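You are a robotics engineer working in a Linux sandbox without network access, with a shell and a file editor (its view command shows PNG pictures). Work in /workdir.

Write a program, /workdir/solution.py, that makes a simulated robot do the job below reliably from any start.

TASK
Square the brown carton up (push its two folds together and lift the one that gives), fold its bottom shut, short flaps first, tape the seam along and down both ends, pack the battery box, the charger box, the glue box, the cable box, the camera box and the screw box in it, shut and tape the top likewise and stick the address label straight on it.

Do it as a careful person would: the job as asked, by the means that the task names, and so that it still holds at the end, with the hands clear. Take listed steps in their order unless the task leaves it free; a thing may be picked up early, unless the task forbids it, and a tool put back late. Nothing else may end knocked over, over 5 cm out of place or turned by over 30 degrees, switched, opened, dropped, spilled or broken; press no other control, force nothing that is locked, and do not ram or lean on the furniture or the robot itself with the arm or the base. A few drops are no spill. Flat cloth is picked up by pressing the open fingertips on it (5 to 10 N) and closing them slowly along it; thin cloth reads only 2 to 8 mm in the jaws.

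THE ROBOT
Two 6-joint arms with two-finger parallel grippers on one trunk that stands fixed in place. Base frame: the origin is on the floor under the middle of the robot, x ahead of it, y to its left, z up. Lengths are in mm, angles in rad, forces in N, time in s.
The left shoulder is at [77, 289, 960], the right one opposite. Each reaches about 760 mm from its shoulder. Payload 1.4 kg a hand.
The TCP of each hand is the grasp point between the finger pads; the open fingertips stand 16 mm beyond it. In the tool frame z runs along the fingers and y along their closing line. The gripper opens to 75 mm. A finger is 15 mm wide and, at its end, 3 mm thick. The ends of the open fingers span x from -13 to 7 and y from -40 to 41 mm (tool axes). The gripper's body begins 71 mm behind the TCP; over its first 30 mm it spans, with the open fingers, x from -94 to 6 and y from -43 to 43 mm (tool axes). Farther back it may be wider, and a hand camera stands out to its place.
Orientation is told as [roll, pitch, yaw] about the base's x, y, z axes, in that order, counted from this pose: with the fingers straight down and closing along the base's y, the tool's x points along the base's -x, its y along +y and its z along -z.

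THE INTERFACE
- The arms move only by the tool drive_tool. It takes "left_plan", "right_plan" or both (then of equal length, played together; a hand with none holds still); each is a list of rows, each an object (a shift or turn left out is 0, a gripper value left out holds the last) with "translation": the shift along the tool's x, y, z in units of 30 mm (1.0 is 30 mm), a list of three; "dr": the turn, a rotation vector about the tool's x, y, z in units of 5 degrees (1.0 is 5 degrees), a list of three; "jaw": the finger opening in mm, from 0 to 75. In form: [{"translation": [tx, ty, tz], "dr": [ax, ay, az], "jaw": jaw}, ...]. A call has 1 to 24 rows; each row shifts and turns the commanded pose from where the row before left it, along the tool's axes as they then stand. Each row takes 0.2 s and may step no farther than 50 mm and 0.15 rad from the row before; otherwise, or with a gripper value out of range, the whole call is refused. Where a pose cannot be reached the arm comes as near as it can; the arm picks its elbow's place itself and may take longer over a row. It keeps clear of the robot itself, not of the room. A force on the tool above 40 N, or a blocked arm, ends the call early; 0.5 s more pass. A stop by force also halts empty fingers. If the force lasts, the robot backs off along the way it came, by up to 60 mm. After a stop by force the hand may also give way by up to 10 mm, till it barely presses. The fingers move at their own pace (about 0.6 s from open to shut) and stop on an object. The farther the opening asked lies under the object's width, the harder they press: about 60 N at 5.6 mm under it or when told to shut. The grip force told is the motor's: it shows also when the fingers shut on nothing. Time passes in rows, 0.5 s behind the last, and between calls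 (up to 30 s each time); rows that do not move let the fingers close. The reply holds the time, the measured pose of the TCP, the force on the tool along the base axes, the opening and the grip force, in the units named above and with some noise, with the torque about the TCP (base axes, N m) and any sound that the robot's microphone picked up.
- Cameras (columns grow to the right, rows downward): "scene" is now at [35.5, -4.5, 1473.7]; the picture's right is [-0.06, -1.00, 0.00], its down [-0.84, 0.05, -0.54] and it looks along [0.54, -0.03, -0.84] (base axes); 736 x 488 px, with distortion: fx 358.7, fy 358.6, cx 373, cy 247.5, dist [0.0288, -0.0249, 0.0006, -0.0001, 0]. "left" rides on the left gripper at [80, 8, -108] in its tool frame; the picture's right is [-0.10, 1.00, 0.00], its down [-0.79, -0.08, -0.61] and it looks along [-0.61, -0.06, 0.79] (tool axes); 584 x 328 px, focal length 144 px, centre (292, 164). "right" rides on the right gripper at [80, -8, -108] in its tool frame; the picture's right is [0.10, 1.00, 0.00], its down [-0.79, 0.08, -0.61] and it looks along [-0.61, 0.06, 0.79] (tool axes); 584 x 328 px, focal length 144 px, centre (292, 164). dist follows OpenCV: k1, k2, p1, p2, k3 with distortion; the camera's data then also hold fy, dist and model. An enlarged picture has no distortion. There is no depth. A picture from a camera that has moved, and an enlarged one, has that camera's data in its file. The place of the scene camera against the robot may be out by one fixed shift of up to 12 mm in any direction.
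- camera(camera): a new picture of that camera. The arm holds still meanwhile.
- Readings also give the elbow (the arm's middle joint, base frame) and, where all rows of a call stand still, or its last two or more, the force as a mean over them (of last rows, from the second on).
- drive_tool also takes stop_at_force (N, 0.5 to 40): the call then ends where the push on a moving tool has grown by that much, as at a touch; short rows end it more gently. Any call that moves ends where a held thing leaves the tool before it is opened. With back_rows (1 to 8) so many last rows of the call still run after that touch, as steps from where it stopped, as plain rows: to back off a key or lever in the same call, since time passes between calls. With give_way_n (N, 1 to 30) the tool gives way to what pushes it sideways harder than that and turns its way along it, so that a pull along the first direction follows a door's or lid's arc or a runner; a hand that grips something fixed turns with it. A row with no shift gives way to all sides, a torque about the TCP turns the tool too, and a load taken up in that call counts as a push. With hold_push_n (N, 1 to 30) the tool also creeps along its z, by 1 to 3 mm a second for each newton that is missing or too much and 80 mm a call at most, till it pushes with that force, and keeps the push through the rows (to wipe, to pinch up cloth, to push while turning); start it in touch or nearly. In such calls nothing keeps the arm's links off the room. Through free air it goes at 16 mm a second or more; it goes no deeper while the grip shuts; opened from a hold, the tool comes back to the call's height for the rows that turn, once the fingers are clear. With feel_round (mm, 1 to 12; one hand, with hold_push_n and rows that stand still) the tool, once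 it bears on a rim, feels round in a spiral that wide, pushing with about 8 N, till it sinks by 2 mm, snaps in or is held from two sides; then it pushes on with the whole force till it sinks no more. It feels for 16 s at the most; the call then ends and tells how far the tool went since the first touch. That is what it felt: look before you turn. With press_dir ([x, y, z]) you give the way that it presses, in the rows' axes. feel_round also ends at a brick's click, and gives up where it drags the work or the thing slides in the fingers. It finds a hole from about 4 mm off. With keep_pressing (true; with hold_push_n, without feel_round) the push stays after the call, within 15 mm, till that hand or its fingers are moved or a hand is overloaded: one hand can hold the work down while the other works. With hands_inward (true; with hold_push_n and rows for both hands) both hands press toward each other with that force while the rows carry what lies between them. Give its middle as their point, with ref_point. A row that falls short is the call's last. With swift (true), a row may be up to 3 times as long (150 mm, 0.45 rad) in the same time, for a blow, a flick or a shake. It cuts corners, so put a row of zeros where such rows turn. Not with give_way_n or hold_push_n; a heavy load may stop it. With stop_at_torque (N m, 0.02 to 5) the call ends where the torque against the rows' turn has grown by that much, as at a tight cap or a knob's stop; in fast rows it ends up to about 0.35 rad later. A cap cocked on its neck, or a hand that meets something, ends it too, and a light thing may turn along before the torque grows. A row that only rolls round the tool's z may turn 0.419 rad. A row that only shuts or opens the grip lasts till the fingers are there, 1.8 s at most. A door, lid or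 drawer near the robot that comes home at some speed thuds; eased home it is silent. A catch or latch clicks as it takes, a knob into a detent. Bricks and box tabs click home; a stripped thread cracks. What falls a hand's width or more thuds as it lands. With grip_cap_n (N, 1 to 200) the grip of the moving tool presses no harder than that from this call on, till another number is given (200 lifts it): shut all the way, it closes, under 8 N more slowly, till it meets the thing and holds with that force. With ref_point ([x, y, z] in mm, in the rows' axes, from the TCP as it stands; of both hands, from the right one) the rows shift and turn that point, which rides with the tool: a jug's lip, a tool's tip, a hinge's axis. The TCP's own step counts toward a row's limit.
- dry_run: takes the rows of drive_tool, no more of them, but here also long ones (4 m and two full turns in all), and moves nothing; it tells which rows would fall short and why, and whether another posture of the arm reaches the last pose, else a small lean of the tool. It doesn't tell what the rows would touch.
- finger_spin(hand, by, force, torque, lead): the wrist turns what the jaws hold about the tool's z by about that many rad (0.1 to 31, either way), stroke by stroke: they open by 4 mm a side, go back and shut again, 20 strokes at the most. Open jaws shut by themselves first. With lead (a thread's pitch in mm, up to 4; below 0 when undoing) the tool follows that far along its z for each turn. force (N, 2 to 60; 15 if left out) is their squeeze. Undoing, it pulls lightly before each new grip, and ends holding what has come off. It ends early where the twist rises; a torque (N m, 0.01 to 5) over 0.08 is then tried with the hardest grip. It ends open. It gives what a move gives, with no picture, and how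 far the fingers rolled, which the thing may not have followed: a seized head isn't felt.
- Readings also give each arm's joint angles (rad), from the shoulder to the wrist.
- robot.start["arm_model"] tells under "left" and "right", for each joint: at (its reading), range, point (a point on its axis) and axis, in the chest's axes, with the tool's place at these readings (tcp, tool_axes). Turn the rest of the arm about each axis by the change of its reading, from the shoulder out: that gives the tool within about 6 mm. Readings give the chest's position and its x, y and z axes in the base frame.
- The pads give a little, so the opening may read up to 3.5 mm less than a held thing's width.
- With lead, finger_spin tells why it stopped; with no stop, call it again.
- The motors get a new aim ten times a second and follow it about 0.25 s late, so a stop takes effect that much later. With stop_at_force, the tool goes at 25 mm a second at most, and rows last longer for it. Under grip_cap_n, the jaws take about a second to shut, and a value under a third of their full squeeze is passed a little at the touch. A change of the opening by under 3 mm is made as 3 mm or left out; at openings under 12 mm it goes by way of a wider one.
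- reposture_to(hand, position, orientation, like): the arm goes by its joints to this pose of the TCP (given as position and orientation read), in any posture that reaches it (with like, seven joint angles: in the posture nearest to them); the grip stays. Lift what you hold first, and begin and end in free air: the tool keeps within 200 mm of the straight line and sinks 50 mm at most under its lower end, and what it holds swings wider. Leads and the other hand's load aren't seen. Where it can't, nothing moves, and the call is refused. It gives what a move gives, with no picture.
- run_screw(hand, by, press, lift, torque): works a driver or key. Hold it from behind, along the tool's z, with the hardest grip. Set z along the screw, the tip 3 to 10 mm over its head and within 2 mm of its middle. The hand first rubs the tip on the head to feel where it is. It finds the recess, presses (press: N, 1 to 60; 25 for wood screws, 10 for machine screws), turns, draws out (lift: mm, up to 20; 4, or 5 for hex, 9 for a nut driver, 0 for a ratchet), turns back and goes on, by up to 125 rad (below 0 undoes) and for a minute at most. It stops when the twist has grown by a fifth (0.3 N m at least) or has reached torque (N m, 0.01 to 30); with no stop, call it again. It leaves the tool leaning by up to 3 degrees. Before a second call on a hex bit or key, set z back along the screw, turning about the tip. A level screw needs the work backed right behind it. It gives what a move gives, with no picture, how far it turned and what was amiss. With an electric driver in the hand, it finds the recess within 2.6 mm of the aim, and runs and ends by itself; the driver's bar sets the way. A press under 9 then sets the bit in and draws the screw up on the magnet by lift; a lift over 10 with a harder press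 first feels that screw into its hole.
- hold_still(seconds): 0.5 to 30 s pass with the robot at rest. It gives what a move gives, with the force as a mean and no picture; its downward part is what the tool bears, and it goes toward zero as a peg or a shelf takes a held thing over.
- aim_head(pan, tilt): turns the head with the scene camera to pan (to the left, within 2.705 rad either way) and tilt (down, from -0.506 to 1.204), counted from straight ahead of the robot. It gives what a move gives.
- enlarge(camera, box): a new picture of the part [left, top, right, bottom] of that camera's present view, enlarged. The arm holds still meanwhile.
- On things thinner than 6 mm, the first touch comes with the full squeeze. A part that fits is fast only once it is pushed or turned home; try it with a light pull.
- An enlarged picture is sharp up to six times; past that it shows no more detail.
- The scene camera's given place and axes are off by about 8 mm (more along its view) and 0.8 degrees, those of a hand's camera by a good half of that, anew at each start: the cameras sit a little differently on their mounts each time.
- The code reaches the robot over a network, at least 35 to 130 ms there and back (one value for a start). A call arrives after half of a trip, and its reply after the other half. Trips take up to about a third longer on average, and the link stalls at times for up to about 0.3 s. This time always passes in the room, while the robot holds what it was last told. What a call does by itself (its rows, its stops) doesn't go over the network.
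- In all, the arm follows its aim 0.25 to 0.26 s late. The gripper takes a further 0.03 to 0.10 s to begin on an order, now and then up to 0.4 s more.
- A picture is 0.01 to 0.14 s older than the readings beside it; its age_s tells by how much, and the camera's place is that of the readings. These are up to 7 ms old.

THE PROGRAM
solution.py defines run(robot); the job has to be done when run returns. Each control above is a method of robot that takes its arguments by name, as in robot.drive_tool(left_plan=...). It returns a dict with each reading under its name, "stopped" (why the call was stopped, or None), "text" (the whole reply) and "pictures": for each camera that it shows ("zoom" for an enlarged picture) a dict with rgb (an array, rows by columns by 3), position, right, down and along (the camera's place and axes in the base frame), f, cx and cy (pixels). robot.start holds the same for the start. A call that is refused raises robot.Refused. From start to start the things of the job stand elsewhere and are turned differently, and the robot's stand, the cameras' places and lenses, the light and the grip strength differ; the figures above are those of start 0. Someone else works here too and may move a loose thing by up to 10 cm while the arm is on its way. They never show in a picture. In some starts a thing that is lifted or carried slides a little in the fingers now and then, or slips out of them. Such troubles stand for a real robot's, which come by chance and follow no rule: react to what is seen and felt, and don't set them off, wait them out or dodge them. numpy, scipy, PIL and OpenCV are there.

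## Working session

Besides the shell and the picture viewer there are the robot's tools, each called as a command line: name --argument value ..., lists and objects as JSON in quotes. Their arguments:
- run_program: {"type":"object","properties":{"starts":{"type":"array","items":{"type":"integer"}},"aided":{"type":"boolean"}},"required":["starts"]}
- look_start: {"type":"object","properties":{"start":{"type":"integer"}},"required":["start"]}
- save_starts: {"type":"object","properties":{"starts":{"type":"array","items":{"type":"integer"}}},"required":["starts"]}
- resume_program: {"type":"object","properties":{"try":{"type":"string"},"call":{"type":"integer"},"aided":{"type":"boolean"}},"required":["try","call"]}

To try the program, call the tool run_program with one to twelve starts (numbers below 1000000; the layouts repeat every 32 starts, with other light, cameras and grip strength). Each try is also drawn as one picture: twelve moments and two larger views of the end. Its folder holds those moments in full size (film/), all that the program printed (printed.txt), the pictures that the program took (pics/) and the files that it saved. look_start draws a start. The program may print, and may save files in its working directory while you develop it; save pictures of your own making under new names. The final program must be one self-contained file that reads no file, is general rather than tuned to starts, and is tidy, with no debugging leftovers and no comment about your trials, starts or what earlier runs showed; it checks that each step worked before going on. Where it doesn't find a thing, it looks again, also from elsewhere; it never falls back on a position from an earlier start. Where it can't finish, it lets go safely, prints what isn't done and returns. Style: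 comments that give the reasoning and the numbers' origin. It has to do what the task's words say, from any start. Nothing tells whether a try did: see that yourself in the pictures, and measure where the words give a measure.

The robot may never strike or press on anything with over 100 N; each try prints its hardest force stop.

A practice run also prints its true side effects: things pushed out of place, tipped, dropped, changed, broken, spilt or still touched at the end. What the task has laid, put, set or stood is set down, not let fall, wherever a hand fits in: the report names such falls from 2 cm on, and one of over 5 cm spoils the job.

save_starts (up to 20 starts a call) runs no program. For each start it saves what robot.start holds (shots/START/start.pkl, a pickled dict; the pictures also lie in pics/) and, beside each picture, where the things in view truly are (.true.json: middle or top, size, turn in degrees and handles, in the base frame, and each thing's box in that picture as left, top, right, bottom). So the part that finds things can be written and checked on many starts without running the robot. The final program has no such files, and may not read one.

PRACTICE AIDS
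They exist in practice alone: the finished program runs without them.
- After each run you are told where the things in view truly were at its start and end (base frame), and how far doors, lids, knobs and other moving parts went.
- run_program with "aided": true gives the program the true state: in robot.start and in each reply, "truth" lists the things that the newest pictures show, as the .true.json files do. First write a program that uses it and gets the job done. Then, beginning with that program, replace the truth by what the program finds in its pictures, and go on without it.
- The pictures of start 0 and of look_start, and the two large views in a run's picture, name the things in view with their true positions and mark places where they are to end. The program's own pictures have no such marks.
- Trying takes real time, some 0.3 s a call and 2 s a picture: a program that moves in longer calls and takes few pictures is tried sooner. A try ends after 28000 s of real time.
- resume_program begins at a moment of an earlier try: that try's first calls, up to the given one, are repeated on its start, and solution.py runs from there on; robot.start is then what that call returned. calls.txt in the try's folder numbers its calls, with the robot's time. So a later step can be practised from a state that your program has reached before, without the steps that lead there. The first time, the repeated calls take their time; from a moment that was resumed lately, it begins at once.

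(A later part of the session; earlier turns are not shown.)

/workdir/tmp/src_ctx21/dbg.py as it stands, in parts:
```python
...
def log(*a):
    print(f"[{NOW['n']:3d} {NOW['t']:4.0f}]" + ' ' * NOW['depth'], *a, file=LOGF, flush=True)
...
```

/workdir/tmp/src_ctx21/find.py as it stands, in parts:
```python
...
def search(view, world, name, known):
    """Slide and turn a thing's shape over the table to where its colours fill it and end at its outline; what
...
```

View /workdir/tmp/t.png

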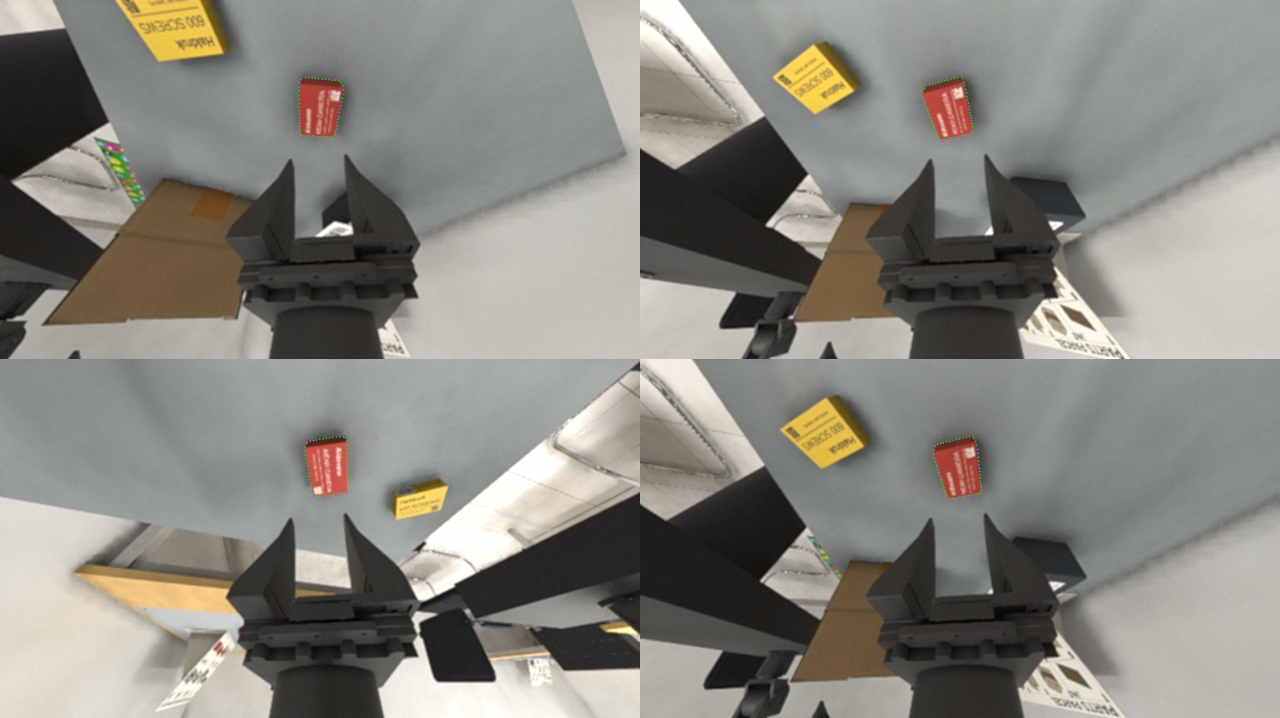

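```bash
cd /workdir && grep -n 'fresh\|see_which_side_up\|locate_under' src/scene.py src/job.py | cut -c1-170; sed -n '/    def find(/,/    def sees_tape/p' src/scene.py | head -60; grep -n -A8 '^def frame_of\|^def width_in' src/*.py | cut -c1-200
```

```text
src/scene.py:63:    def locate_under(self, hand, name):
src/scene.py:86:    def seek(self, name, fresh=True):
src/scene.py:89:            fresh = fresh or aim != HEAD[0]
src/scene.py:90:            if fresh:
src/scene.py:96:                view = self.look_closer(name) if fresh else self.overview
src/scene.py:98:                    self.see_which_side_up(name, view)
src/scene.py:107:    def see_which_side_up(self, name, view):
src/scene.py:117:    def find(self, name, fresh=True):
src/scene.py:118:        if not self.seek(name, fresh):
src/scene.py:151:            self.find(name, fresh=False)
src/job.py:85:        if self.scene.locate_under(hand, name):
src/job.py:146:        scene.locate_under(hand, name)
src/job.py:208:        self.arms.start_afresh()
    def find(self, name, fresh=True):
        if not self.seek(name, fresh):
            raise Failed(f"the {name} is not in sight")

    def moved_boxes(self):
        """The boxes that someone has moved on the table. One that is seen nowhere counts as hidden where it was."""
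        before = {name: self.world[name] for name in BOXES if name in self.on_table}
        view = before and self.look_closer(*before)
        for name, place in before.items():
            if not (self.locate(name, [view]) or self.seek(name)) or np.linalg.norm((self.world[name] - place)[:2]) < 15:
                self.world[name] = place
                self.on_table.add(name)
        return [name for name, place in before.items() if self.world[name] is not place]

    def turn_right_way_round(self, view):
        """The flat carton's upper layer has a dark slot 170 mm from its left fold and 240 from its right one."""
        state = self.world["carton"]

        def darkness(y):
            line = [[local(state, x, y + across, TABLE + 13) for across in range(-9, 10)] for x in (-120, -100, -80, 80, 100, 120)]
            return -np.nanmean(np.min(lookup(view.light, view.pixels(np.array(line), self.world)), axis=1))

        if darkness(-HALF_LONG) > darkness(HALF_LONG - 2 * HALF_WIDE):
            self.world["carton"] = np.r_[local(state, 0, -2 * HALF_WIDE, 0)[:2], wrap(state[2] + 180), state[3:]]

    def survey(self):
        """Find everything, then let both hands look at it: one fit of all the pictures gives the things' places
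        together with the errors of the cameras and the arms."""
        world, marks = self.world, ["carton", *BOXES]
        self.rest()
        self.aim(*HEAD[0])
        world["table"] = find_table(self.overview, world)
        world["board"] = find_board(self.overview, world)
        for name in ("gun", "carton", "label", *BOXES):
            self.find(name, fresh=False)
        self.feeder = world["label"][:3]
        views = [self.look_closer("carton", "gun"), self.look_closer("label", *BOXES)]
        self.turn_right_way_round(views[0])
        for hand in HANDS:
            own, mirror = [], vec(SIDE[hand], 1, SIDE[hand], SIDE[hand])
            for (x, y, z), lean in SURVEY:
                self.go(hand, tip_at(vec(x, y if hand == "left" else -y - 80, z), leaning(*mirror * lean)))
                own.append(self.look(hand))
            self.rest(hand)
            # The fingers are never far off in their own camera; a wide search would take the gripper's body for them.
            for names, plays in ((marks, (40, 20)), (marks + ["fingers"], (10,))):
                fit(world, own, names, {key: ERRORS[key] for key in (hand, hand + " camera")}, plays)
            views += own
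        if fit(world, views, marks + ["fingers"], {**ERRORS, **dict.fromkeys(marks, (30, 30, 10))}, (8, 5, 3)) < 0.7:
            raise Failed("the cameras do not agree on where the things are")
        for hand in HANDS:
            self.arms.arm[hand].calibrate(world[hand])
        world["table"], world["board"] = find_table(self.overview, world), find_board(self.overview, world)
        for name in ("gun", "label"):
            self.find(name)
        self.feeder = world["label"][:3]

    def fixtures(self):
        """The blocks that stay: the board, made thick, and the feeder with the label that juts from it."""
        if self.feeder is None:
src/poses.py:82:def frame_of(name, state):
src/poses.py-83-    return on_table(state, GUN_HEIGHT if name == "gun" else TABLE)
src/poses.py-84-
src/poses.py-85-
src/poses.py-86-def grasps_for(name, upright=False):
src/poses.py-87-    """Tool poses in a thing's own frame, the plainest first. For packing only nearly upright ones will do; they hold
src/poses.py-88-    a box 18 mm off its middle, so that the hand's bulk and its camera both fit between the carton's ends. A thing that
src/poses.py-89-    lies far off and crosswise is taken askew."""
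src/poses.py-90-    if name == "gun":
--
src/poses.py:116:def width_in(name, grasp):
src/poses.py-117-    """How wide the thing is between the fingers, which cover some 30 mm of its length."""
src/poses.py-118-    across = 21.0 if name == "gun" else BOXES[name][1 if abs(grasp[1][1, 1]) > 0.7 else 0]
src/poses.py-119-    return (across + 30 * abs(sin(skew_of(grasp)))) / cos(skew_of(grasp))
src/poses.py-120-
src/poses.py-121-
src/poses.py-122-# Where each box goes: how far ahead of the carton's middle, on which other box, and how far the hand leans for it
src/poses.py-123-# to get its bulk past the wall. The ends stay free for the short flaps to swing in.
src/poses.py-124-LANES = {"battery": (-3, (), 0), "charger": (54, (), 22), "glue": (-55, (), -14),
```

```bash
cd /workdir && n=$(grep -n '===== tape the top' runs/123_start1057/log.txt | cut -d: -f1) && sed -n "$n,\$p" runs/123_start1057/log.txt | grep -v 'FIT carton 0.[0-7]\|FIT \(battery\|charger\|glue\|cable\|camera\|screw\)' | head -110 | cut -c1-170
```

```text
[634 1112] ===== tape the top
[634 1112] > tape
[635 1112]  FIT carton 0.97 [635] [402.2 -33.2  -1.4  89.8  90.   90.   90.   90.   90.   50.7  90.   52.3   3. ] | true 
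[635 1112]  > carry
[635 1112]   > keep_room
[636 1116]   m16 l:[407 130 810] lag[-1  0  1] P[0 0 0] w0 
[637 1120]   m18 r:[ 397 -197  810] lag[1 1 0] P[0 0 0] w0 
[640 1121]   m1 l:[405 108 809] lag[ 0 -1  2] P[0 0 0] w0 r:[ 396 -175  809] lag[1 1 1] P[0 0 0] w0 
[641 1122]   m1 l:[405 107 809] lag[-1 -1  2] P[0 0 0] w0 r:[ 397 -173  810] lag[1 0 1] P[0 0 0] w0 
[642 1123]   m3 l:[402  92 809] lag[ 2 -1  1] P[0 0 0] w0 r:[ 398 -158  811] lag[ 0 -1  0] P[0 0 0] w0 
[643 1125]   m4 l:[402  88 810] lag[3 1 0] P[ 0 -8  0] w0 r:[ 398 -156  811] lag[ 0 -1 -1] P[0 8 0] w0 
[644 1128]   m15 l:[351 -16 809] lag[ 3 -1  1] P[0 0 0] w0 r:[ 525 -195  810] lag[0 2 0] P[0 0 0] w0 
[645 1130]   m5 l:[323  14 810] lag[ 4 -2  1] P[0 0 0] w0 r:[ 552 -221  809] lag[ 1 -1  1] P[0 0 0] w0 
[646 1135]  m21 l:[152 543 987] lag[-1  0 -3] P[0 0 0] w0 
[647 1139]  m20 r:[ 152 -542  985] lag[-1  0 -1] P[0 0 0] w0 
[648 1139]  FIT carton 0.95 [648] [ 438.1 -101.5   43.5   89.7   90.    90.    90.    90.    90.    52.9   90.    53.     3. ] | true 
[648 1139]  FIT carton 0.96 [648] [ 438.1 -101.5   43.5   89.6   90.    90.    90.    90.    90.    53.    90.    53.     3. ] | true 
[648 1139]  FIT carton 0.81 [648] [ 438.2 -101.6   43.4   89.8   90.    90.    90.    90.    90.    25.    90.    53.     3. ] | true 
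[648 1139]  > take gun
[649 1144]   m15 r:[ 384 -694  807] lag[1 1 1] P[0 0 0] w45 
[650 1144]   FIT gun 0.74 [650] [ 434.9 -657.1   19.4] | true None
[651 1144]   m2 r:[ 385 -694  779] lag[1 2 2] P[0 0 0] w45 
[652 1145]   m1 r:[ 385 -689  778] lag[ 1 -4  3] P[0 0 0] w45 
[653 1146]   m1 r:[ 383 -690  779] lag[ 3 -2  2] P[0 0 0] w45 
[654 1147]   m1 r:[ 389 -696  786] lag[-3  3 -5] P[0 0 0] w45 
[655 1148]   m4 r:[ 389 -696  760] lag[-4  3 -7] P[0 0 0] w45 
[656 1149]   m1 r:[ 385 -689  750] lag[ 1 -3  3] P[0 0 0] w45 
[657 1150]   m1 r:[ 386 -690  750] lag[ 0 -2  3] P[0 0 0] w22 
[658 1151]   m1 r:[ 386 -690  750] lag[ 0 -2  3] P[0 0 0] w22 
[661 1154]   m6 r:[ 396 -694  813] lag[0 0 0] P[0 0 0] w0 
[661 1154]   EXC take Failed('a move was cut short (stopped in row 5 (right hand): the held thing left the tool; the commanded pose is now the measured one)')
[661 1154]  EXC tape Failed('a move was cut short (stopped in row 5 (right hand): the held thing left the tool; the commanded pose is now the measured one)')
[661 1154] > back_off
[662 1156]  m3 l:[152 544 988] lag[ 0 -1  0] P[0 0 0] w0 r:[ 406 -693  819] lag[-10  -2  -6] P[0 0 0] w0 
[663 1156]  m1 l:[152 544 988] lag[ 0 -1  0] P[0 0 0] w0 
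[664 1158]  m6 r:[ 397 -694  884] lag[-3  0 -2] P[0 0 0] w0 
[664 1158] > tape
[665 1161]  m14 r:[ 152 -545  985] lag[ 0  3 -1] P[0 0 0] w0 
[666 1161]  FIT carton 0.95 [666] [ 438.  -101.5   43.5   89.6   90.    90.    90.    90.    90.    53.1   90.    52.9    3. ] | true 
[666 1161]  FIT carton 0.95 [666] [ 438.  -101.5   43.5   89.6   90.    90.    90.    90.    90.    53.1   90.    52.9    3. ] | true 
[666 1161]  FIT carton 0.83 [666] [ 438.  -101.5   43.5   89.6   90.    90.    90.    90.    90.    25.9   90.    52.9    3. ] | true 
[669 1163]  FIT gun 0.74 [669] [ 431.3 -648.8   11.9] | true None
[669 1163]  > take gun
[670 1168]   m16 r:[ 377 -677  807] lag[1 0 1] P[0 0 0] w45 
[671 1168]   FIT gun 0.56 [671] [ 432.6 -649.7   11. ] | true None
[671 1168]   FIT gun 0.80 [671] [ 436.3 -655.6   21.5] | true None
[671 1168]  > take gun
[672 1170]   m7 r:[ 388 -692  805] lag[1 0 3] P[0 0 0] w45 
[673 1170]   FIT gun 0.74 [673] [ 434.6 -657.    21.3] | true None
[674 1171]   m2 r:[ 387 -695  781] lag[0 1 0] P[0 0 0] w45 
[675 1172]   m4 r:[ 385 -693  751] lag[1 0 2] P[0 0 0] w45 
[676 1173]   m1 r:[ 386 -693  749] lag[ 1 -1  4] P[0 0 0] w22 
[677 1174]   m1 r:[ 386 -694  750] lag[1 0 3] P[0 0 0] w22 
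[678 1176]   m6 r:[ 385 -693  805] lag[ 2 -1  3] P[0 0 0] w22 
[679 1176]  FIT carton 0.95 [679] [ 438.  -101.5   43.5   89.6   90.    90.    90.    90.    90.    53.    90.    52.9    3. ] | true 
[679 1176]  FIT carton 0.95 [679] [ 438.  -101.5   43.5   89.6   90.    90.    90.    90.    90.    53.    90.    52.8    3. ] | true 
[679 1176]  FIT carton 0.81 [679] [ 438.1 -101.5   43.4   89.9   90.    90.    90.    90.    90.    25.2   90.    52.9    3. ] | true 
[679 1176]  > lay_tape
[682 1184]   m24 r:[ 641 -539  924] lag[0 0 0] P[0 0 0] w0 
[682 1184]   EXC lay_tape Failed('a move was cut short (stopped in row 24 (right hand): the held thing left the tool; the commanded pose is now the measured one)')
[682 1184]  EXC tape Failed('a move was cut short (stopped in row 24 (right hand): the held thing left the tool; the commanded pose is now the measured one)')
[682 1184] > back_off
[683 1185]  m3 l:[152 544 988] lag[0 0 0] P[0 0 0] w0 r:[ 644 -535  937] lag[ -3  -4 -13] P[0 0 0] w0 
[684 1186]  m1 l:[152 544 988] lag[0 0 0] P[0 0 0] w0 
[685 1188]  m6 r:[ 612 -542  974] lag[-1 -1  3] P[0 0 0] w0 
[685 1188] > tape
[686 1191]  m14 r:[ 153 -543  985] lag[-2  0 -1] P[0 0 0] w0 
[687 1191]  FIT carton 0.95 [687] [ 438.  -101.5   43.5   89.6   90.    90.    90.    90.    90.    53.    90.    52.9    3. ] | true 
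[687 1191]  FIT carton 0.95 [687] [ 438.  -101.5   43.5   89.6   90.    90.    90.    90.    90.    53.    90.    52.9    3. ] | true 
[687 1191]  FIT carton 0.81 [687] [ 438.1 -101.6   43.4   89.9   90.    90.    90.    90.    90.    25.1   90.    52.9    3. ] | true 
[690 1193]  FIT gun 0.67 [690] [ 736.9 -489.7  113.2] | true None
[690 1193]  > park gun
[690 1193]   EXC park Failed('the gun lies out of reach')
[690 1193]  EXC tape Failed('the gun lies out of reach')
[690 1193] > back_off
[691 1195]  m3 l:[152 543 988] lag[0 0 0] P[0 0 0] w0 r:[ 154 -542  986] lag[-1 -1 -1] P[0 0 0] w0 
[692 1196]  m1 l:[152 543 988] lag[0 0 0] P[0 0 0] w0 
[693 1196]  m1 r:[ 154 -542  986] lag[-1 -1 -1] P[0 0 0] w0 
[693 1196] > tape
[694 1196]  FIT carton 0.95 [694] [ 438.  -101.5   43.5   89.6   90.    90.    90.    90.    90.    53.1   90.    52.9    3. ] | true 
[694 1196]  FIT carton 0.95 [694] [ 438.  -101.5   43.5   89.6   90.    90.    90.    90.    90.    53.1   90.    52.9    3. ] | true 
[694 1196]  FIT carton 0.83 [694] [ 438.1 -101.5   43.5   89.7   90.    90.    90.    90.    90.    25.5   90.    52.9    3. ] | true 
[694 1196]  > park gun
[694 1196]   EXC park Failed('the gun lies out of reach')
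[694 1196]  EXC tape Failed('the gun lies out of reach')
[694 1196] > back_off
[695 1198]  m3 l:[151 543 988] lag[1 0 0] P[0 0 0] w0 r:[ 155 -542  987] lag[-1  0 -1] P[0 0 0] w0 
[696 1199]  m1 l:[151 543 988] lag[1 0 0] P[0 0 0] w0 
[697 1200]  m1 r:[ 155 -542  987] lag[-1  0 -1] P[0 0 0] w0 
[697 1200] > tape
[698 1200]  FIT carton 0.95 [698] [ 438.  -101.5   43.5   89.6   90.    90.    90.    90.    90.    53.1   90.    52.9    3. ] | true 
[698 1200]  FIT carton 0.95 [698] [ 438.  -101.5   43.5   89.6   90.    90.    90.    90.    90.    53.1   90.    52.9    3. ] | true 
[698 1200]  FIT carton 0.81 [698] [ 438.1 -101.5   43.5   89.7   90.    90.    90.    90.    90.    25.9   90.    53.     3. ] | true 
[698 1200]  > park gun
[698 1200]   EXC park Failed('the gun lies out of reach')
[698 1200]  EXC tape Failed('the gun lies out of reach')
[698 1200] > back_off
[699 1202]  m3 l:[151 543 988] lag[1 0 0] P[0 0 0] w0 r:[ 156 -541  987] lag[ 0 -1  0] P[0 0 0] w0 
[700 1202]  m1 l:[151 543 988] lag[1 0 0] P[0 0 0] w0 
[701 1203]  m1 r:[ 156 -541  987] lag[-1 -1  0] P[0 0 0] w0 
[701 1203] > tape
[702 1203]  FIT carton 0.96 [702] [ 438.  -101.5   43.5   89.6   90.    90.    90.    90.    90.    53.    90.    52.9    3. ] | true 
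[702 1203]  FIT carton 0.96 [702] [ 438.  -101.5   43.5   89.6   90.    90.    90.    90.    90.    53.1   90.    52.9    3. ] | true 
[702 1203]  FIT carton 0.81 [702] [ 438.1 -101.4   43.5   89.6   90.    90.    90.    90.    90.    26.    90.    53.     3. ] | true 
[702 1203]  > park gun
[702 1203]   EXC park Failed('the gun lies out of reach')
[702 1203]  EXC tape Failed('the gun lies out of reach')
[702 1203] > back_off
[703 1205]  m3 l:[151 543 988] lag[0 0 0] P[0 0 0] w0 r:[ 158 -540  987] lag[-2 -1  0] P[0 0 0] w0 
[704 1206]  m1 l:[151 543 988] lag[0 0 0] P[0 0 0] w0 
```

```bash
cd /workdir && cat > tmp/slips.py <<'E'
import glob,re
for d in sorted(glob.glob('/workdir/runs/*')):
    try: L=open(d+'/log.txt').read().split('\n')
    except: continue
    last=None
    for i,l in enumerate(L):
        if 'left the tool' in l and 'EXC' in l and l[:10]!=last:
            last=l[:10]; hand=re.search(r'\((\w+) hand',l).group(1)
            m=[x for x in L[max(0,i-3):i] if re.search(r' m\d+ ',x)]
            nxt=[x for x in L[i:i+60] if 'FIT gun' in x][:1] if hand=='right' else []
            step=[x for x in L[:i] if '=====' in x][-1].split('===== ')[1]
            print(d.split('/')[-1],l[:10],hand[0],step,'|',l.split('EXC ')[1].split()[0],re.search(hand[0]+r':(\[.*?\])',m[-1]).group(1) if m else '', nxt[0].split('FIT')[1][:44] if nxt else '')
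E
python3 tmp/slips.py | tail -50; sed -n '/^def grasps_for/,/^def width_in/p' src/poses.py; grep -n 'GUN_HEIGHT\|^ROLL\|ROLLER *=\|HANDLE_Y *=\|TAPE_GRIP *=' src/*.py | cut -c1-220; sed -n '/def gun_shape/,/^def /p' src/things.py; sed -n '/^def drawing_pose/,/^def /p' src/poses.py
```

```text
064_start26 [468  821] l pack the charger box | pack [395 -58 796] 
068_start0 [505  892] l pack the battery box | take [498 344 798] 
072_start25 [105  166] l make room | take [593 265 810] 
072_start26 [603 1081] r tape the top | lay_tape [ 589 -566  915]  gun 0.63 [611] [ 683.2 -512.8  114.1] | tru
080_start6 [816 1439] r tape the top | lay_tape [ 498 -587  827]  gun 0.78 [825] [ 493.6 -579.3   24.2] | tru
098_start16 [720 1270] r put the tape gun back | take [ 447 -649  827]  gun 0.68 [727] [ 477.4 -610.8   -0.6] | tru
098_start29 [386  711] l pack the battery box | take [286 173 791] 
099_start10 [271  486] r tape the bottom | lay_tape [ 628 -600  986] 
102_start15 [414  744] r tape the bottom | tape [ 526 -417  929] 
102_start27 [108  174] l make room | put [284 238 806] 
102_start27 [633 1141] r tape the top | lay_tape [ 465 -649  843]  gun 0.63 [641] [ 452.7 -639.4   10.2] | tru
104_start0 [619 1104] r tape the top | lay_tape [ 498 -632  842]  gun 0.71 [628] [ 487.2 -604.    12.1] | tru
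104_start11 [392  743] l pack the battery box | take [264 446 793] 
112_start1024 [618 1122] r tape the top | take [ 411 -682  813]  gun 0.72 [627] [ 441.8 -633.5   11.8] | tru
112_start1024 [642 1154] r tape the top | take [ 410 -682  824]  gun 0.73 [651] [ 442.  -630.7   11.2] | tru
112_start1034 [ 84  161] l make room | put [355 324 820] 
112_start1035 [ 54  101] l make room | take [382  51 794] 
112_start1035 [394  721] l pack the battery box | pack [268 454 802] 
112_start1035 [419  757] l pack the battery box | take [271 478 802] 
123_start1051 [ 60  105] l make room | take [423  93 808] 
123_start1055 [315  545] r tape the bottom | take [ 343 -710  818]  gun 0.78 [324] [ 378.  -683.    15.5] | tru
123_start1057 [661 1154] r tape the top | take [ 396 -694  813]  gun 0.74 [669] [ 431.3 -648.8   11.9] | tru
123_start1057 [682 1184] r tape the top | lay_tape [ 641 -539  924]  gun 0.67 [690] [ 736.9 -489.7  113.2] | tru
def grasps_for(name, upright=False):
    """Tool poses in a thing's own frame, the plainest first. For packing only nearly upright ones will do; they hold
    a box 18 mm off its middle, so that the hand's bulk and its camera both fit between the carton's ends. A thing that
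    lies far off and crosswise is taken askew."""
    if name == "gun":
        others = [(skew, forward, roll) for skew in (0, 25, -25) for forward, roll in ((0, 0), (15, 0), (30, 0), (40, 0), (15, 180), (-15, 180), (-15, 0))]
        return [TAPE_GRIP] + [(CARRY_POINT, leaning(skew, forward, 0, roll)) for skew, forward, roll in others if not upright]
    length, _, height = BOXES[name]
    # Leant farther to the side, the higher finger would pass over the box.
    slants = itertools.product((0, 20, -20), (0, 9, -9))
    leans = [(0, 10, 0)] if upright else [(skew, f * s, side) for skew, side in slants for f in (0, 10, 20, 30, 40, 46, 53) for s in (1, -1)]
    yaws = (0, 180) if upright or length > 60 else (0, 180, 90, 270)
    return [tip_at(turn(Z, yaw) @ vec(18 * upright, 0, max(height - 15, 5 + 10 * abs(sin(forward)))), leaning(yaw + skew, forward, side))
            for skew, forward, side in leans for yaw in yaws]


def drawing_pose(name, place, lean, above=0.0):
    """The left fingertip on the middle of a box's top."""
    return tip_at(vec(*place[:2], TABLE + BOXES[name][2] + above), leaning(heading(place - SHOULDER["left"]), lean, 0, 75))


def skew_of(grasp):
    return wrap(heading(grasp[1][:, 1]), 90)


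def squared(grasp):
    """The grasp once the closing fingers have turned the thing square to them."""
    return grasp[0], turn(Z, -skew_of(grasp)) @ grasp[1]


def width_in(name, grasp):
src/poses.py:83:    return on_table(state, GUN_HEIGHT if name == "gun" else TABLE)
src/scene.py:186:            return (*on_table(state, GUN_HEIGHT), vec(155, 64, 29))
src/things.py:22:ROLL, ROLL_RADIUS, HUB_RADIUS, ROLLER, HANDLE_Y = vec(36.5, 10, 0), 53.5, 37.0, vec(142.5, -49, 0), -17.0
src/things.py:23:GUN_HEIGHT, GUN_WEIGHT, GUN_BALANCE = TABLE + 29, 4.4, vec(20, 0, 0)
src/things.py:26:TAPE_GRIP = vec(-55, HANDLE_Y, 0), leaning(0, 0, 0, 180)
src/things.py:107:        return gun_shape(on_table(state, GUN_HEIGHT))
def gun_shape(pose):
    ring = np.array([(cos(a), sin(a), 0) for a in range(0, 360, 12)])
    roll, hub = np.vstack([ROLL + ROLL_RADIUS * ring + z * Z for z in (-24.5, 24.5)]), ROLL + HUB_RADIUS * ring + 24.5 * Z
    handle = block((-150, HANDLE_Y - 9.6, -16), (-22, HANDLE_Y + 9.6, 13.5))
    return list(zip(("tape", "red", "red"), placed([roll, hub, handle], pose)))


def finger_shape(pose):
def drawing_pose(name, place, lean, above=0.0):
    """The left fingertip on the middle of a box's top."""
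    return tip_at(vec(*place[:2], TABLE + BOXES[name][2] + above), leaning(heading(place - SHOULDER["left"]), lean, 0, 75))


def skew_of(grasp):
```

View /workdir/runs/123_start1057/film.png

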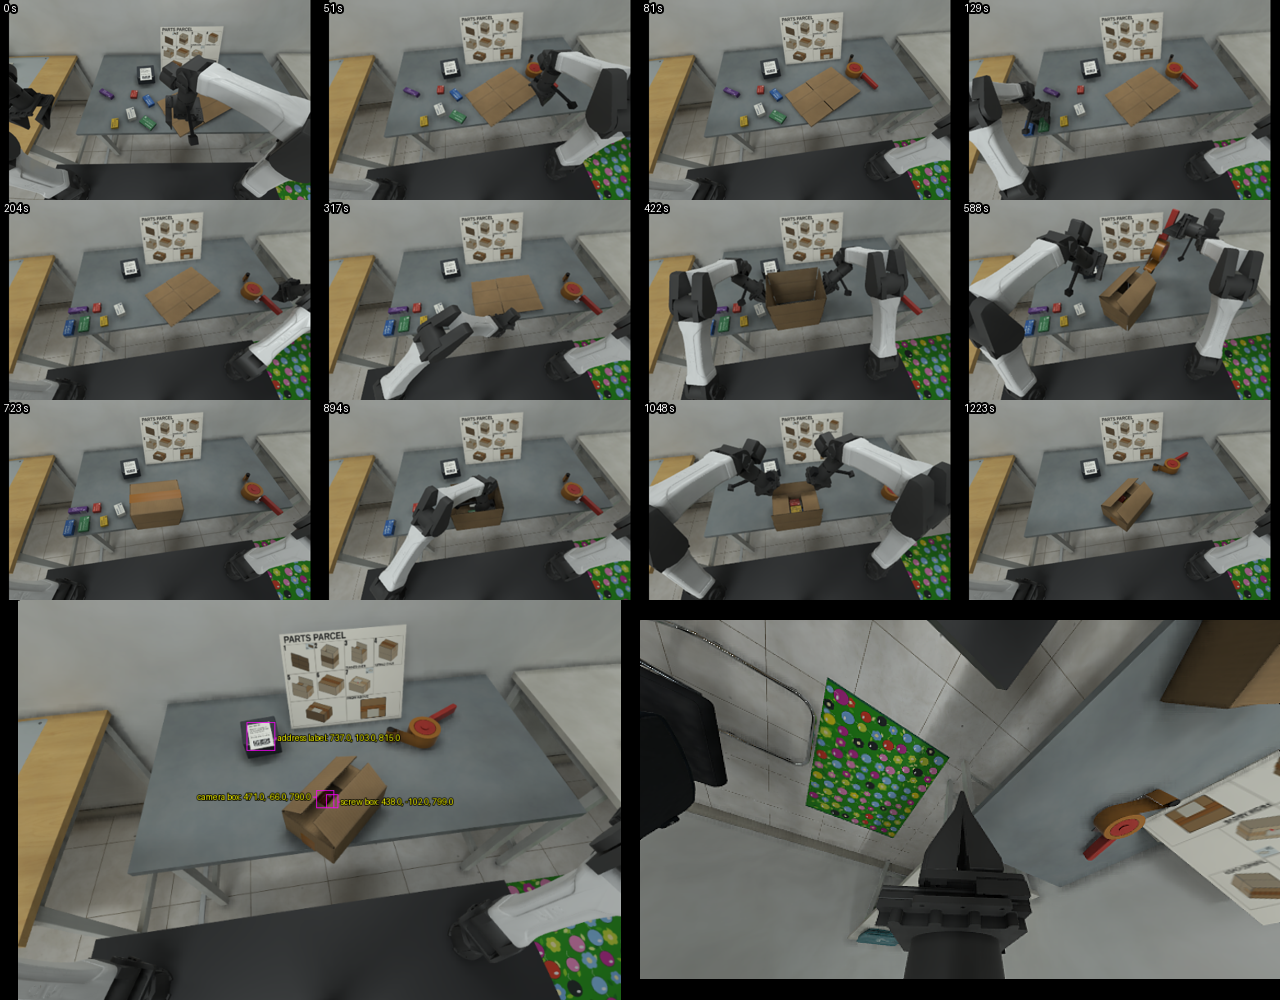

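```bash
cd /workdir && for r in 099_start10 102_start15 072_start26; do echo "== $r"; grep 'EXC\|FIT gun' runs/$r/log.txt | sed -n '1,200p' | grep -A7 'left the tool' | cut -c1-150 | head -9; tail -3 runs/$r/printed.txt | cut -c1-150; done; python3 - <<'E'
import cv2,glob,numpy as np
ims=[]
for r in ('099_start10','102_start15'):
    f=sorted(glob.glob(f'/workdir/runs/{r}/film/*.png'))
    ims.append(np.hstack([cv2.imread(f[-3]),cv2.imread(f[-1])]))
cv2.imwrite('/workdir/tmp/t.png',np.vstack(ims))
E
```

```text
== 099_start10
[271  486]   EXC lay_tape Failed('a move was cut short (stopped in row 3 (right hand): the held thing left the tool; the commanded pose is now the mea
[271  486]  EXC tape Failed('a move was cut short (stopped in row 3 (right hand): the held thing left the tool; the commanded pose is now the measured
[284  502]  EXC tape Failed('the gun is not in sight')
[296  514]  EXC tape Failed('the gun is not in sight')
[308  525]  EXC tape Failed('the gun is not in sight')
[320  536]  EXC tape Failed('the gun is not in sight')
[332  548]  EXC tape Failed('the gun is not in sight')
[343  559]  EXC return_gun Failed('the gun is not in sight')
[354  570]  EXC return_gun Failed('the gun is not in sight')
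put the tape gun back: the gun is not in sight
put the tape gun back: the gun is not in sight
Not done: tape the bottom; stand it upright; pack the battery box; pack the charger box; pack the glue box; pack the cable box; pack the camera box; p
== 102_start15
[414  744]  EXC tape Failed('a move was cut short (stopped in row 13 (right hand): the held thing left the tool; the commanded pose is now the measure
[663 1217]   FIT gun 0.00 [663] [ 417.5 -677.2   16.6] | true [570.0, -443.0, 769.0] -166.0 tilt 0 @663
[663 1217]   FIT gun 0.04 [663] [ 408.7 -685.8   28.6] | true [570.0, -443.0, 769.0] -166.0 tilt 0 @663
[663 1217]   FIT gun 0.00 [663] [ 418.5 -683.4   13. ] | true [570.0, -443.0, 769.0] -166.0 tilt 0 @663
[663 1217]   FIT gun 0.00 [663] [ 399.1 -701.9   39.5] | true [570.0, -443.0, 769.0] -166.0 tilt 0 @663
[663 1217]   FIT gun 0.00 [663] [ 384.3 -680.6   -0.5] | true [570.0, -443.0, 769.0] -166.0 tilt 0 @663
[663 1217]   FIT gun 0.00 [663] [ 411.7 -672.4   51.1] | true [570.0, -443.0, 769.0] -166.0 tilt 0 @663
[663 1217]   FIT gun 0.00 [663] [ 383.2 -674.1  -10.5] | true [570.0, -443.0, 769.0] -166.0 tilt 0 @663
put the tape gun back: the gun lies out of reach
put the tape gun back: the gun lies out of reach
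Not done: tape the top; stick the label on; put the tape gun back
== 072_start26
[603 1081]   EXC lay_tape Failed('a move was cut short (stopped in row 24 (right hand): the held thing left the tool; the commanded pose is now the me
[603 1081]  EXC tape Failed('a move was cut short (stopped in row 24 (right hand): the held thing left the tool; the commanded pose is now the measure
[611 1088]  FIT gun 0.63 [611] [ 683.2 -512.8  114.1] | true [686.0, -517.0, 769.0] 117.0 tilt 0 @606
[611 1088]   EXC park Failed('the gun could not be picked up')
[611 1088]  EXC tape Failed('the gun could not be picked up')
[615 1092]   EXC park Failed('the gun could not be picked up')
[615 1092]  EXC tape Failed('the gun could not be picked up')
[618 1095]   EXC take Failed('the right hand cannot reach [ 721. -556.  824.]')
[618 1095]  EXC return_gun Failed('the right hand cannot reach [ 721. -556.  824.]')
put the tape gun back: the right hand cannot reach [ 721. -556.  824.]
put the tape gun back: the right hand cannot reach [ 721. -556.  824.]
Not done: tape the top; stick the label on; put the tape gun back
```

View /workdir/tmp/t.png

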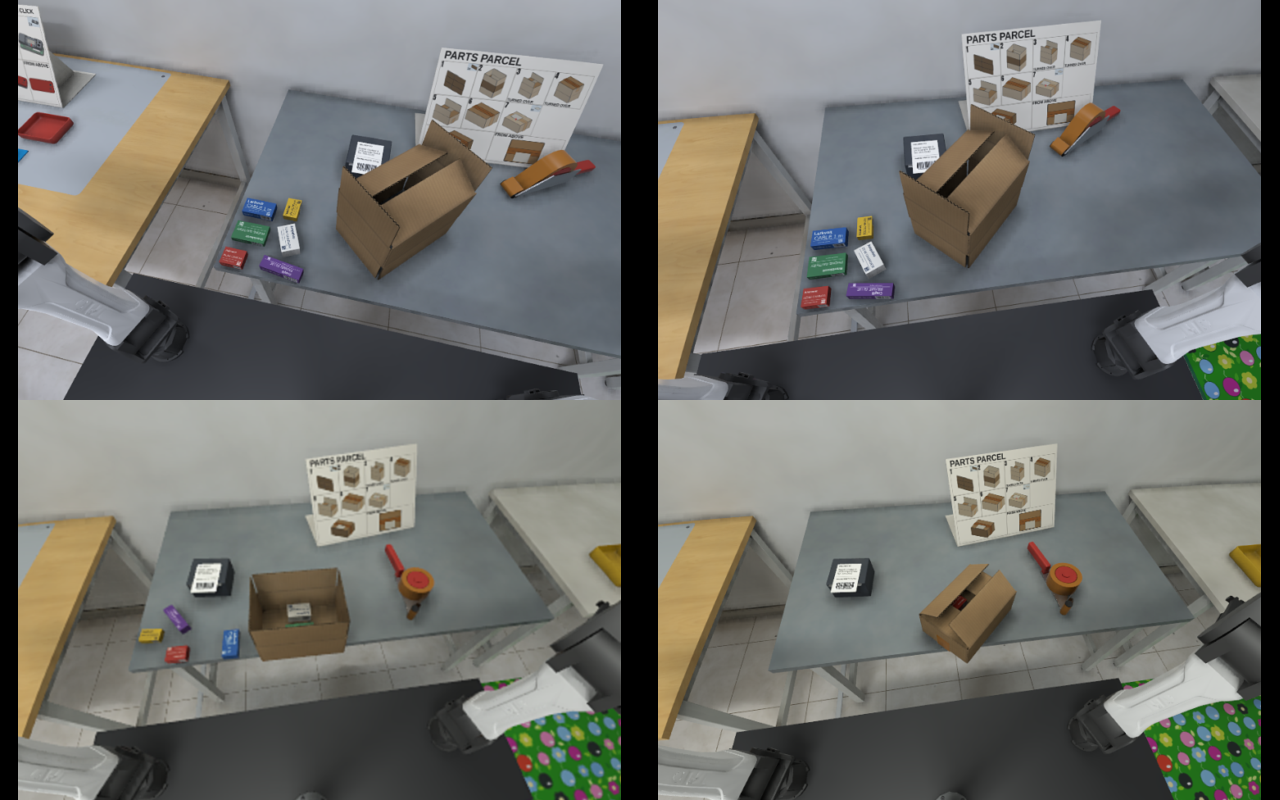

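```bash
cd /workdir && sed -n 170,215p src/scene.py; sed -n 207,229p src/job.py; sed -n '/def return_gun/,/def steps/p' src/job.py; grep -n 'CARRY_POINT *=' -B2 src/things.py; grep -n 'def hand_for' -A3 src/*.py
```

```text
        for name in ("gun", "label"):
            self.find(name)
        self.feeder = world["label"][:3]

    def fixtures(self):
        """The blocks that stay: the board, made thick, and the feeder with the label that juts from it."""
        if self.feeder is None:
            return []
        middle, K, half = cuboid(shape_of("board", *self.world["board"]), turn(Z, self.world["board"][2]) @ turn(Y, BOARD_LEAN))
        return [(middle + 40 * K[:, 0], K, half + 40 * X), (local(self.feeder, 14, 0, TABLE + 38), turn(Z, self.feeder[2]), vec(72, 60, 38))]

    def block_of(self, name, state=None):
        state = self.world[name] if state is None else state
        if name in BOXES:
            return (*on_table(state, TABLE + BOXES[name][2] / 2), vec(*BOXES[name]) / 2)
        if name == "gun":
            return (*on_table(state, GUN_HEIGHT), vec(155, 64, 29))
        return cuboid(shape_of(name, *state), turn(Z, state[2]))

    def blocks(self, *but):
        return self.fixtures() + [self.block_of(name) for name in self.on_table - {"label", *but}]

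    def obstacles(self, name):
        """The blocks to be minded in getting at a thing; it does no harm if the hand brushes the flat carton."""
        return self.blocks(name, *["carton"] * int(self.world["carton"][WALLS] < 10))

    def room(self, hand, pose, blocks, push=(0, 0, 0), jaw=0.0, carried=None):
        """1 or more where a pose is well within reach and clear of the blocks, below 0 where it may touch one, below -1
        where it cannot be taken. The robot tests its stand against the command, which lies beyond the pose by the bend
        of the joints."""
        arm = self.arms.arm[hand]
        q = arm.joints(*pose)
        if slack(q) < 0:
            return slack(q) / 0.1 - 1
        q = q + arm.bend(q, vec(*push))
        return min(slack(q) / 0.1, (gap_to_stand(hand, pose_for(hand, q)) - arm.off_the_stand) / 10,
                   gap(arm_balls(hand, pose, jaw, arm.carried if carried is None else carried), blocks) / 12)

    def go(self, hand, pose, jaw=None, but=()):
        """A free move: straight in the joints if that is clear, else raised, else drawn in toward the shoulder."""
        arms, arm = self.arms, self.arms.arm[hand]
        start, end, drawn_in = arm.q, arm.joints(*pose), arm.joints(*REST[hand])
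        # In free air the hand need not be exact, so it may go a little beyond what the plans allow.
        if slack(end) < -0.08:
            raise Failed(f"the {hand} hand cannot reach {np.round(pose[0])}")
        other = HANDS[hand == "left"]
    def look_round(self):
        self.arms.start_afresh()
        self.scene.survey()
        self.plan, self.gun_home = Plan(self.scene), self.world["gun"].copy()

    def make_room(self):
        """Things in the way go first, the leftmost before the others; then the boxes that cannot be taken upright."""
        for name, _ in list(self.held.values()):
            self.park(name)
        for limit, names in ((0, ("gun", *BOXES)), (0.6, BOXES)):
            for name in sorted(names, key=lambda name: -self.world[name][1]):
                self.refind(name)
                if self.plan.out_of_the_way(name, self.world[name]) < limit:
                    self.park(name, may_wait=limit > 0)

    def keep_room(self):
        """Someone may have moved a box back into the way."""
        self.scene.rest()
        for name in self.scene.moved_boxes():
            if self.plan.out_of_the_way(name, self.world[name]) < 0:
                self.park(name)
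        self.scene.rest()

    def return_gun(self):
        for _ in range(4):
            self.refind("gun")
            if self.holds("right") and self.plan.grasp_room("gun", self.gun_home, self.held["right"][1], self.scene.blocks("gun")) > -0.8:
                self.put("right", self.gun_home)
            self.lay_gun_down()
            # Well within the 50 mm and 30 degrees that are allowed.
            if np.linalg.norm((self.world["gun"] - self.gun_home)[:2]) < 25 and abs(wrap(self.world["gun"][2] - self.gun_home[2])) < 15:
                return
            blocks = self.scene.blocks("gun")
            grasp, mark = best_of(grasps_for("gun"), lambda grasp: min(self.plan.grasp_room("gun", self.world["gun"], grasp, blocks),
                                                                      self.plan.grasp_room("gun", self.gun_home, squared(grasp), blocks)))
            if mark < -0.3:
                self.park("gun")
            else:
                self.take("gun", grasp)
        raise Failed("the tape gun could not be put back")

    # ---- the whole

    def free_hands(self):
        """Whatever is still held is laid down."""
        if self.holds("left") and self.held["left"][0] in BOXES:
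            self.park(self.held["left"][0])
        self.scene.rest()

    def steps(self):
23-GUN_HEIGHT, GUN_WEIGHT, GUN_BALANCE = TABLE + 29, 4.4, vec(20, 0, 0)
24-# Where the fingers hold it, in its own frame. Only with the camera toward the gun's head does the arm reach the whole seam.
25:CARRY_POINT = vec(-70, HANDLE_Y, 0)
src/poses.py:78:def hand_for(name):
src/poses.py-79-    return "right" if name == "gun" else "left"
src/poses.py-80-
src/poses.py-81-
```

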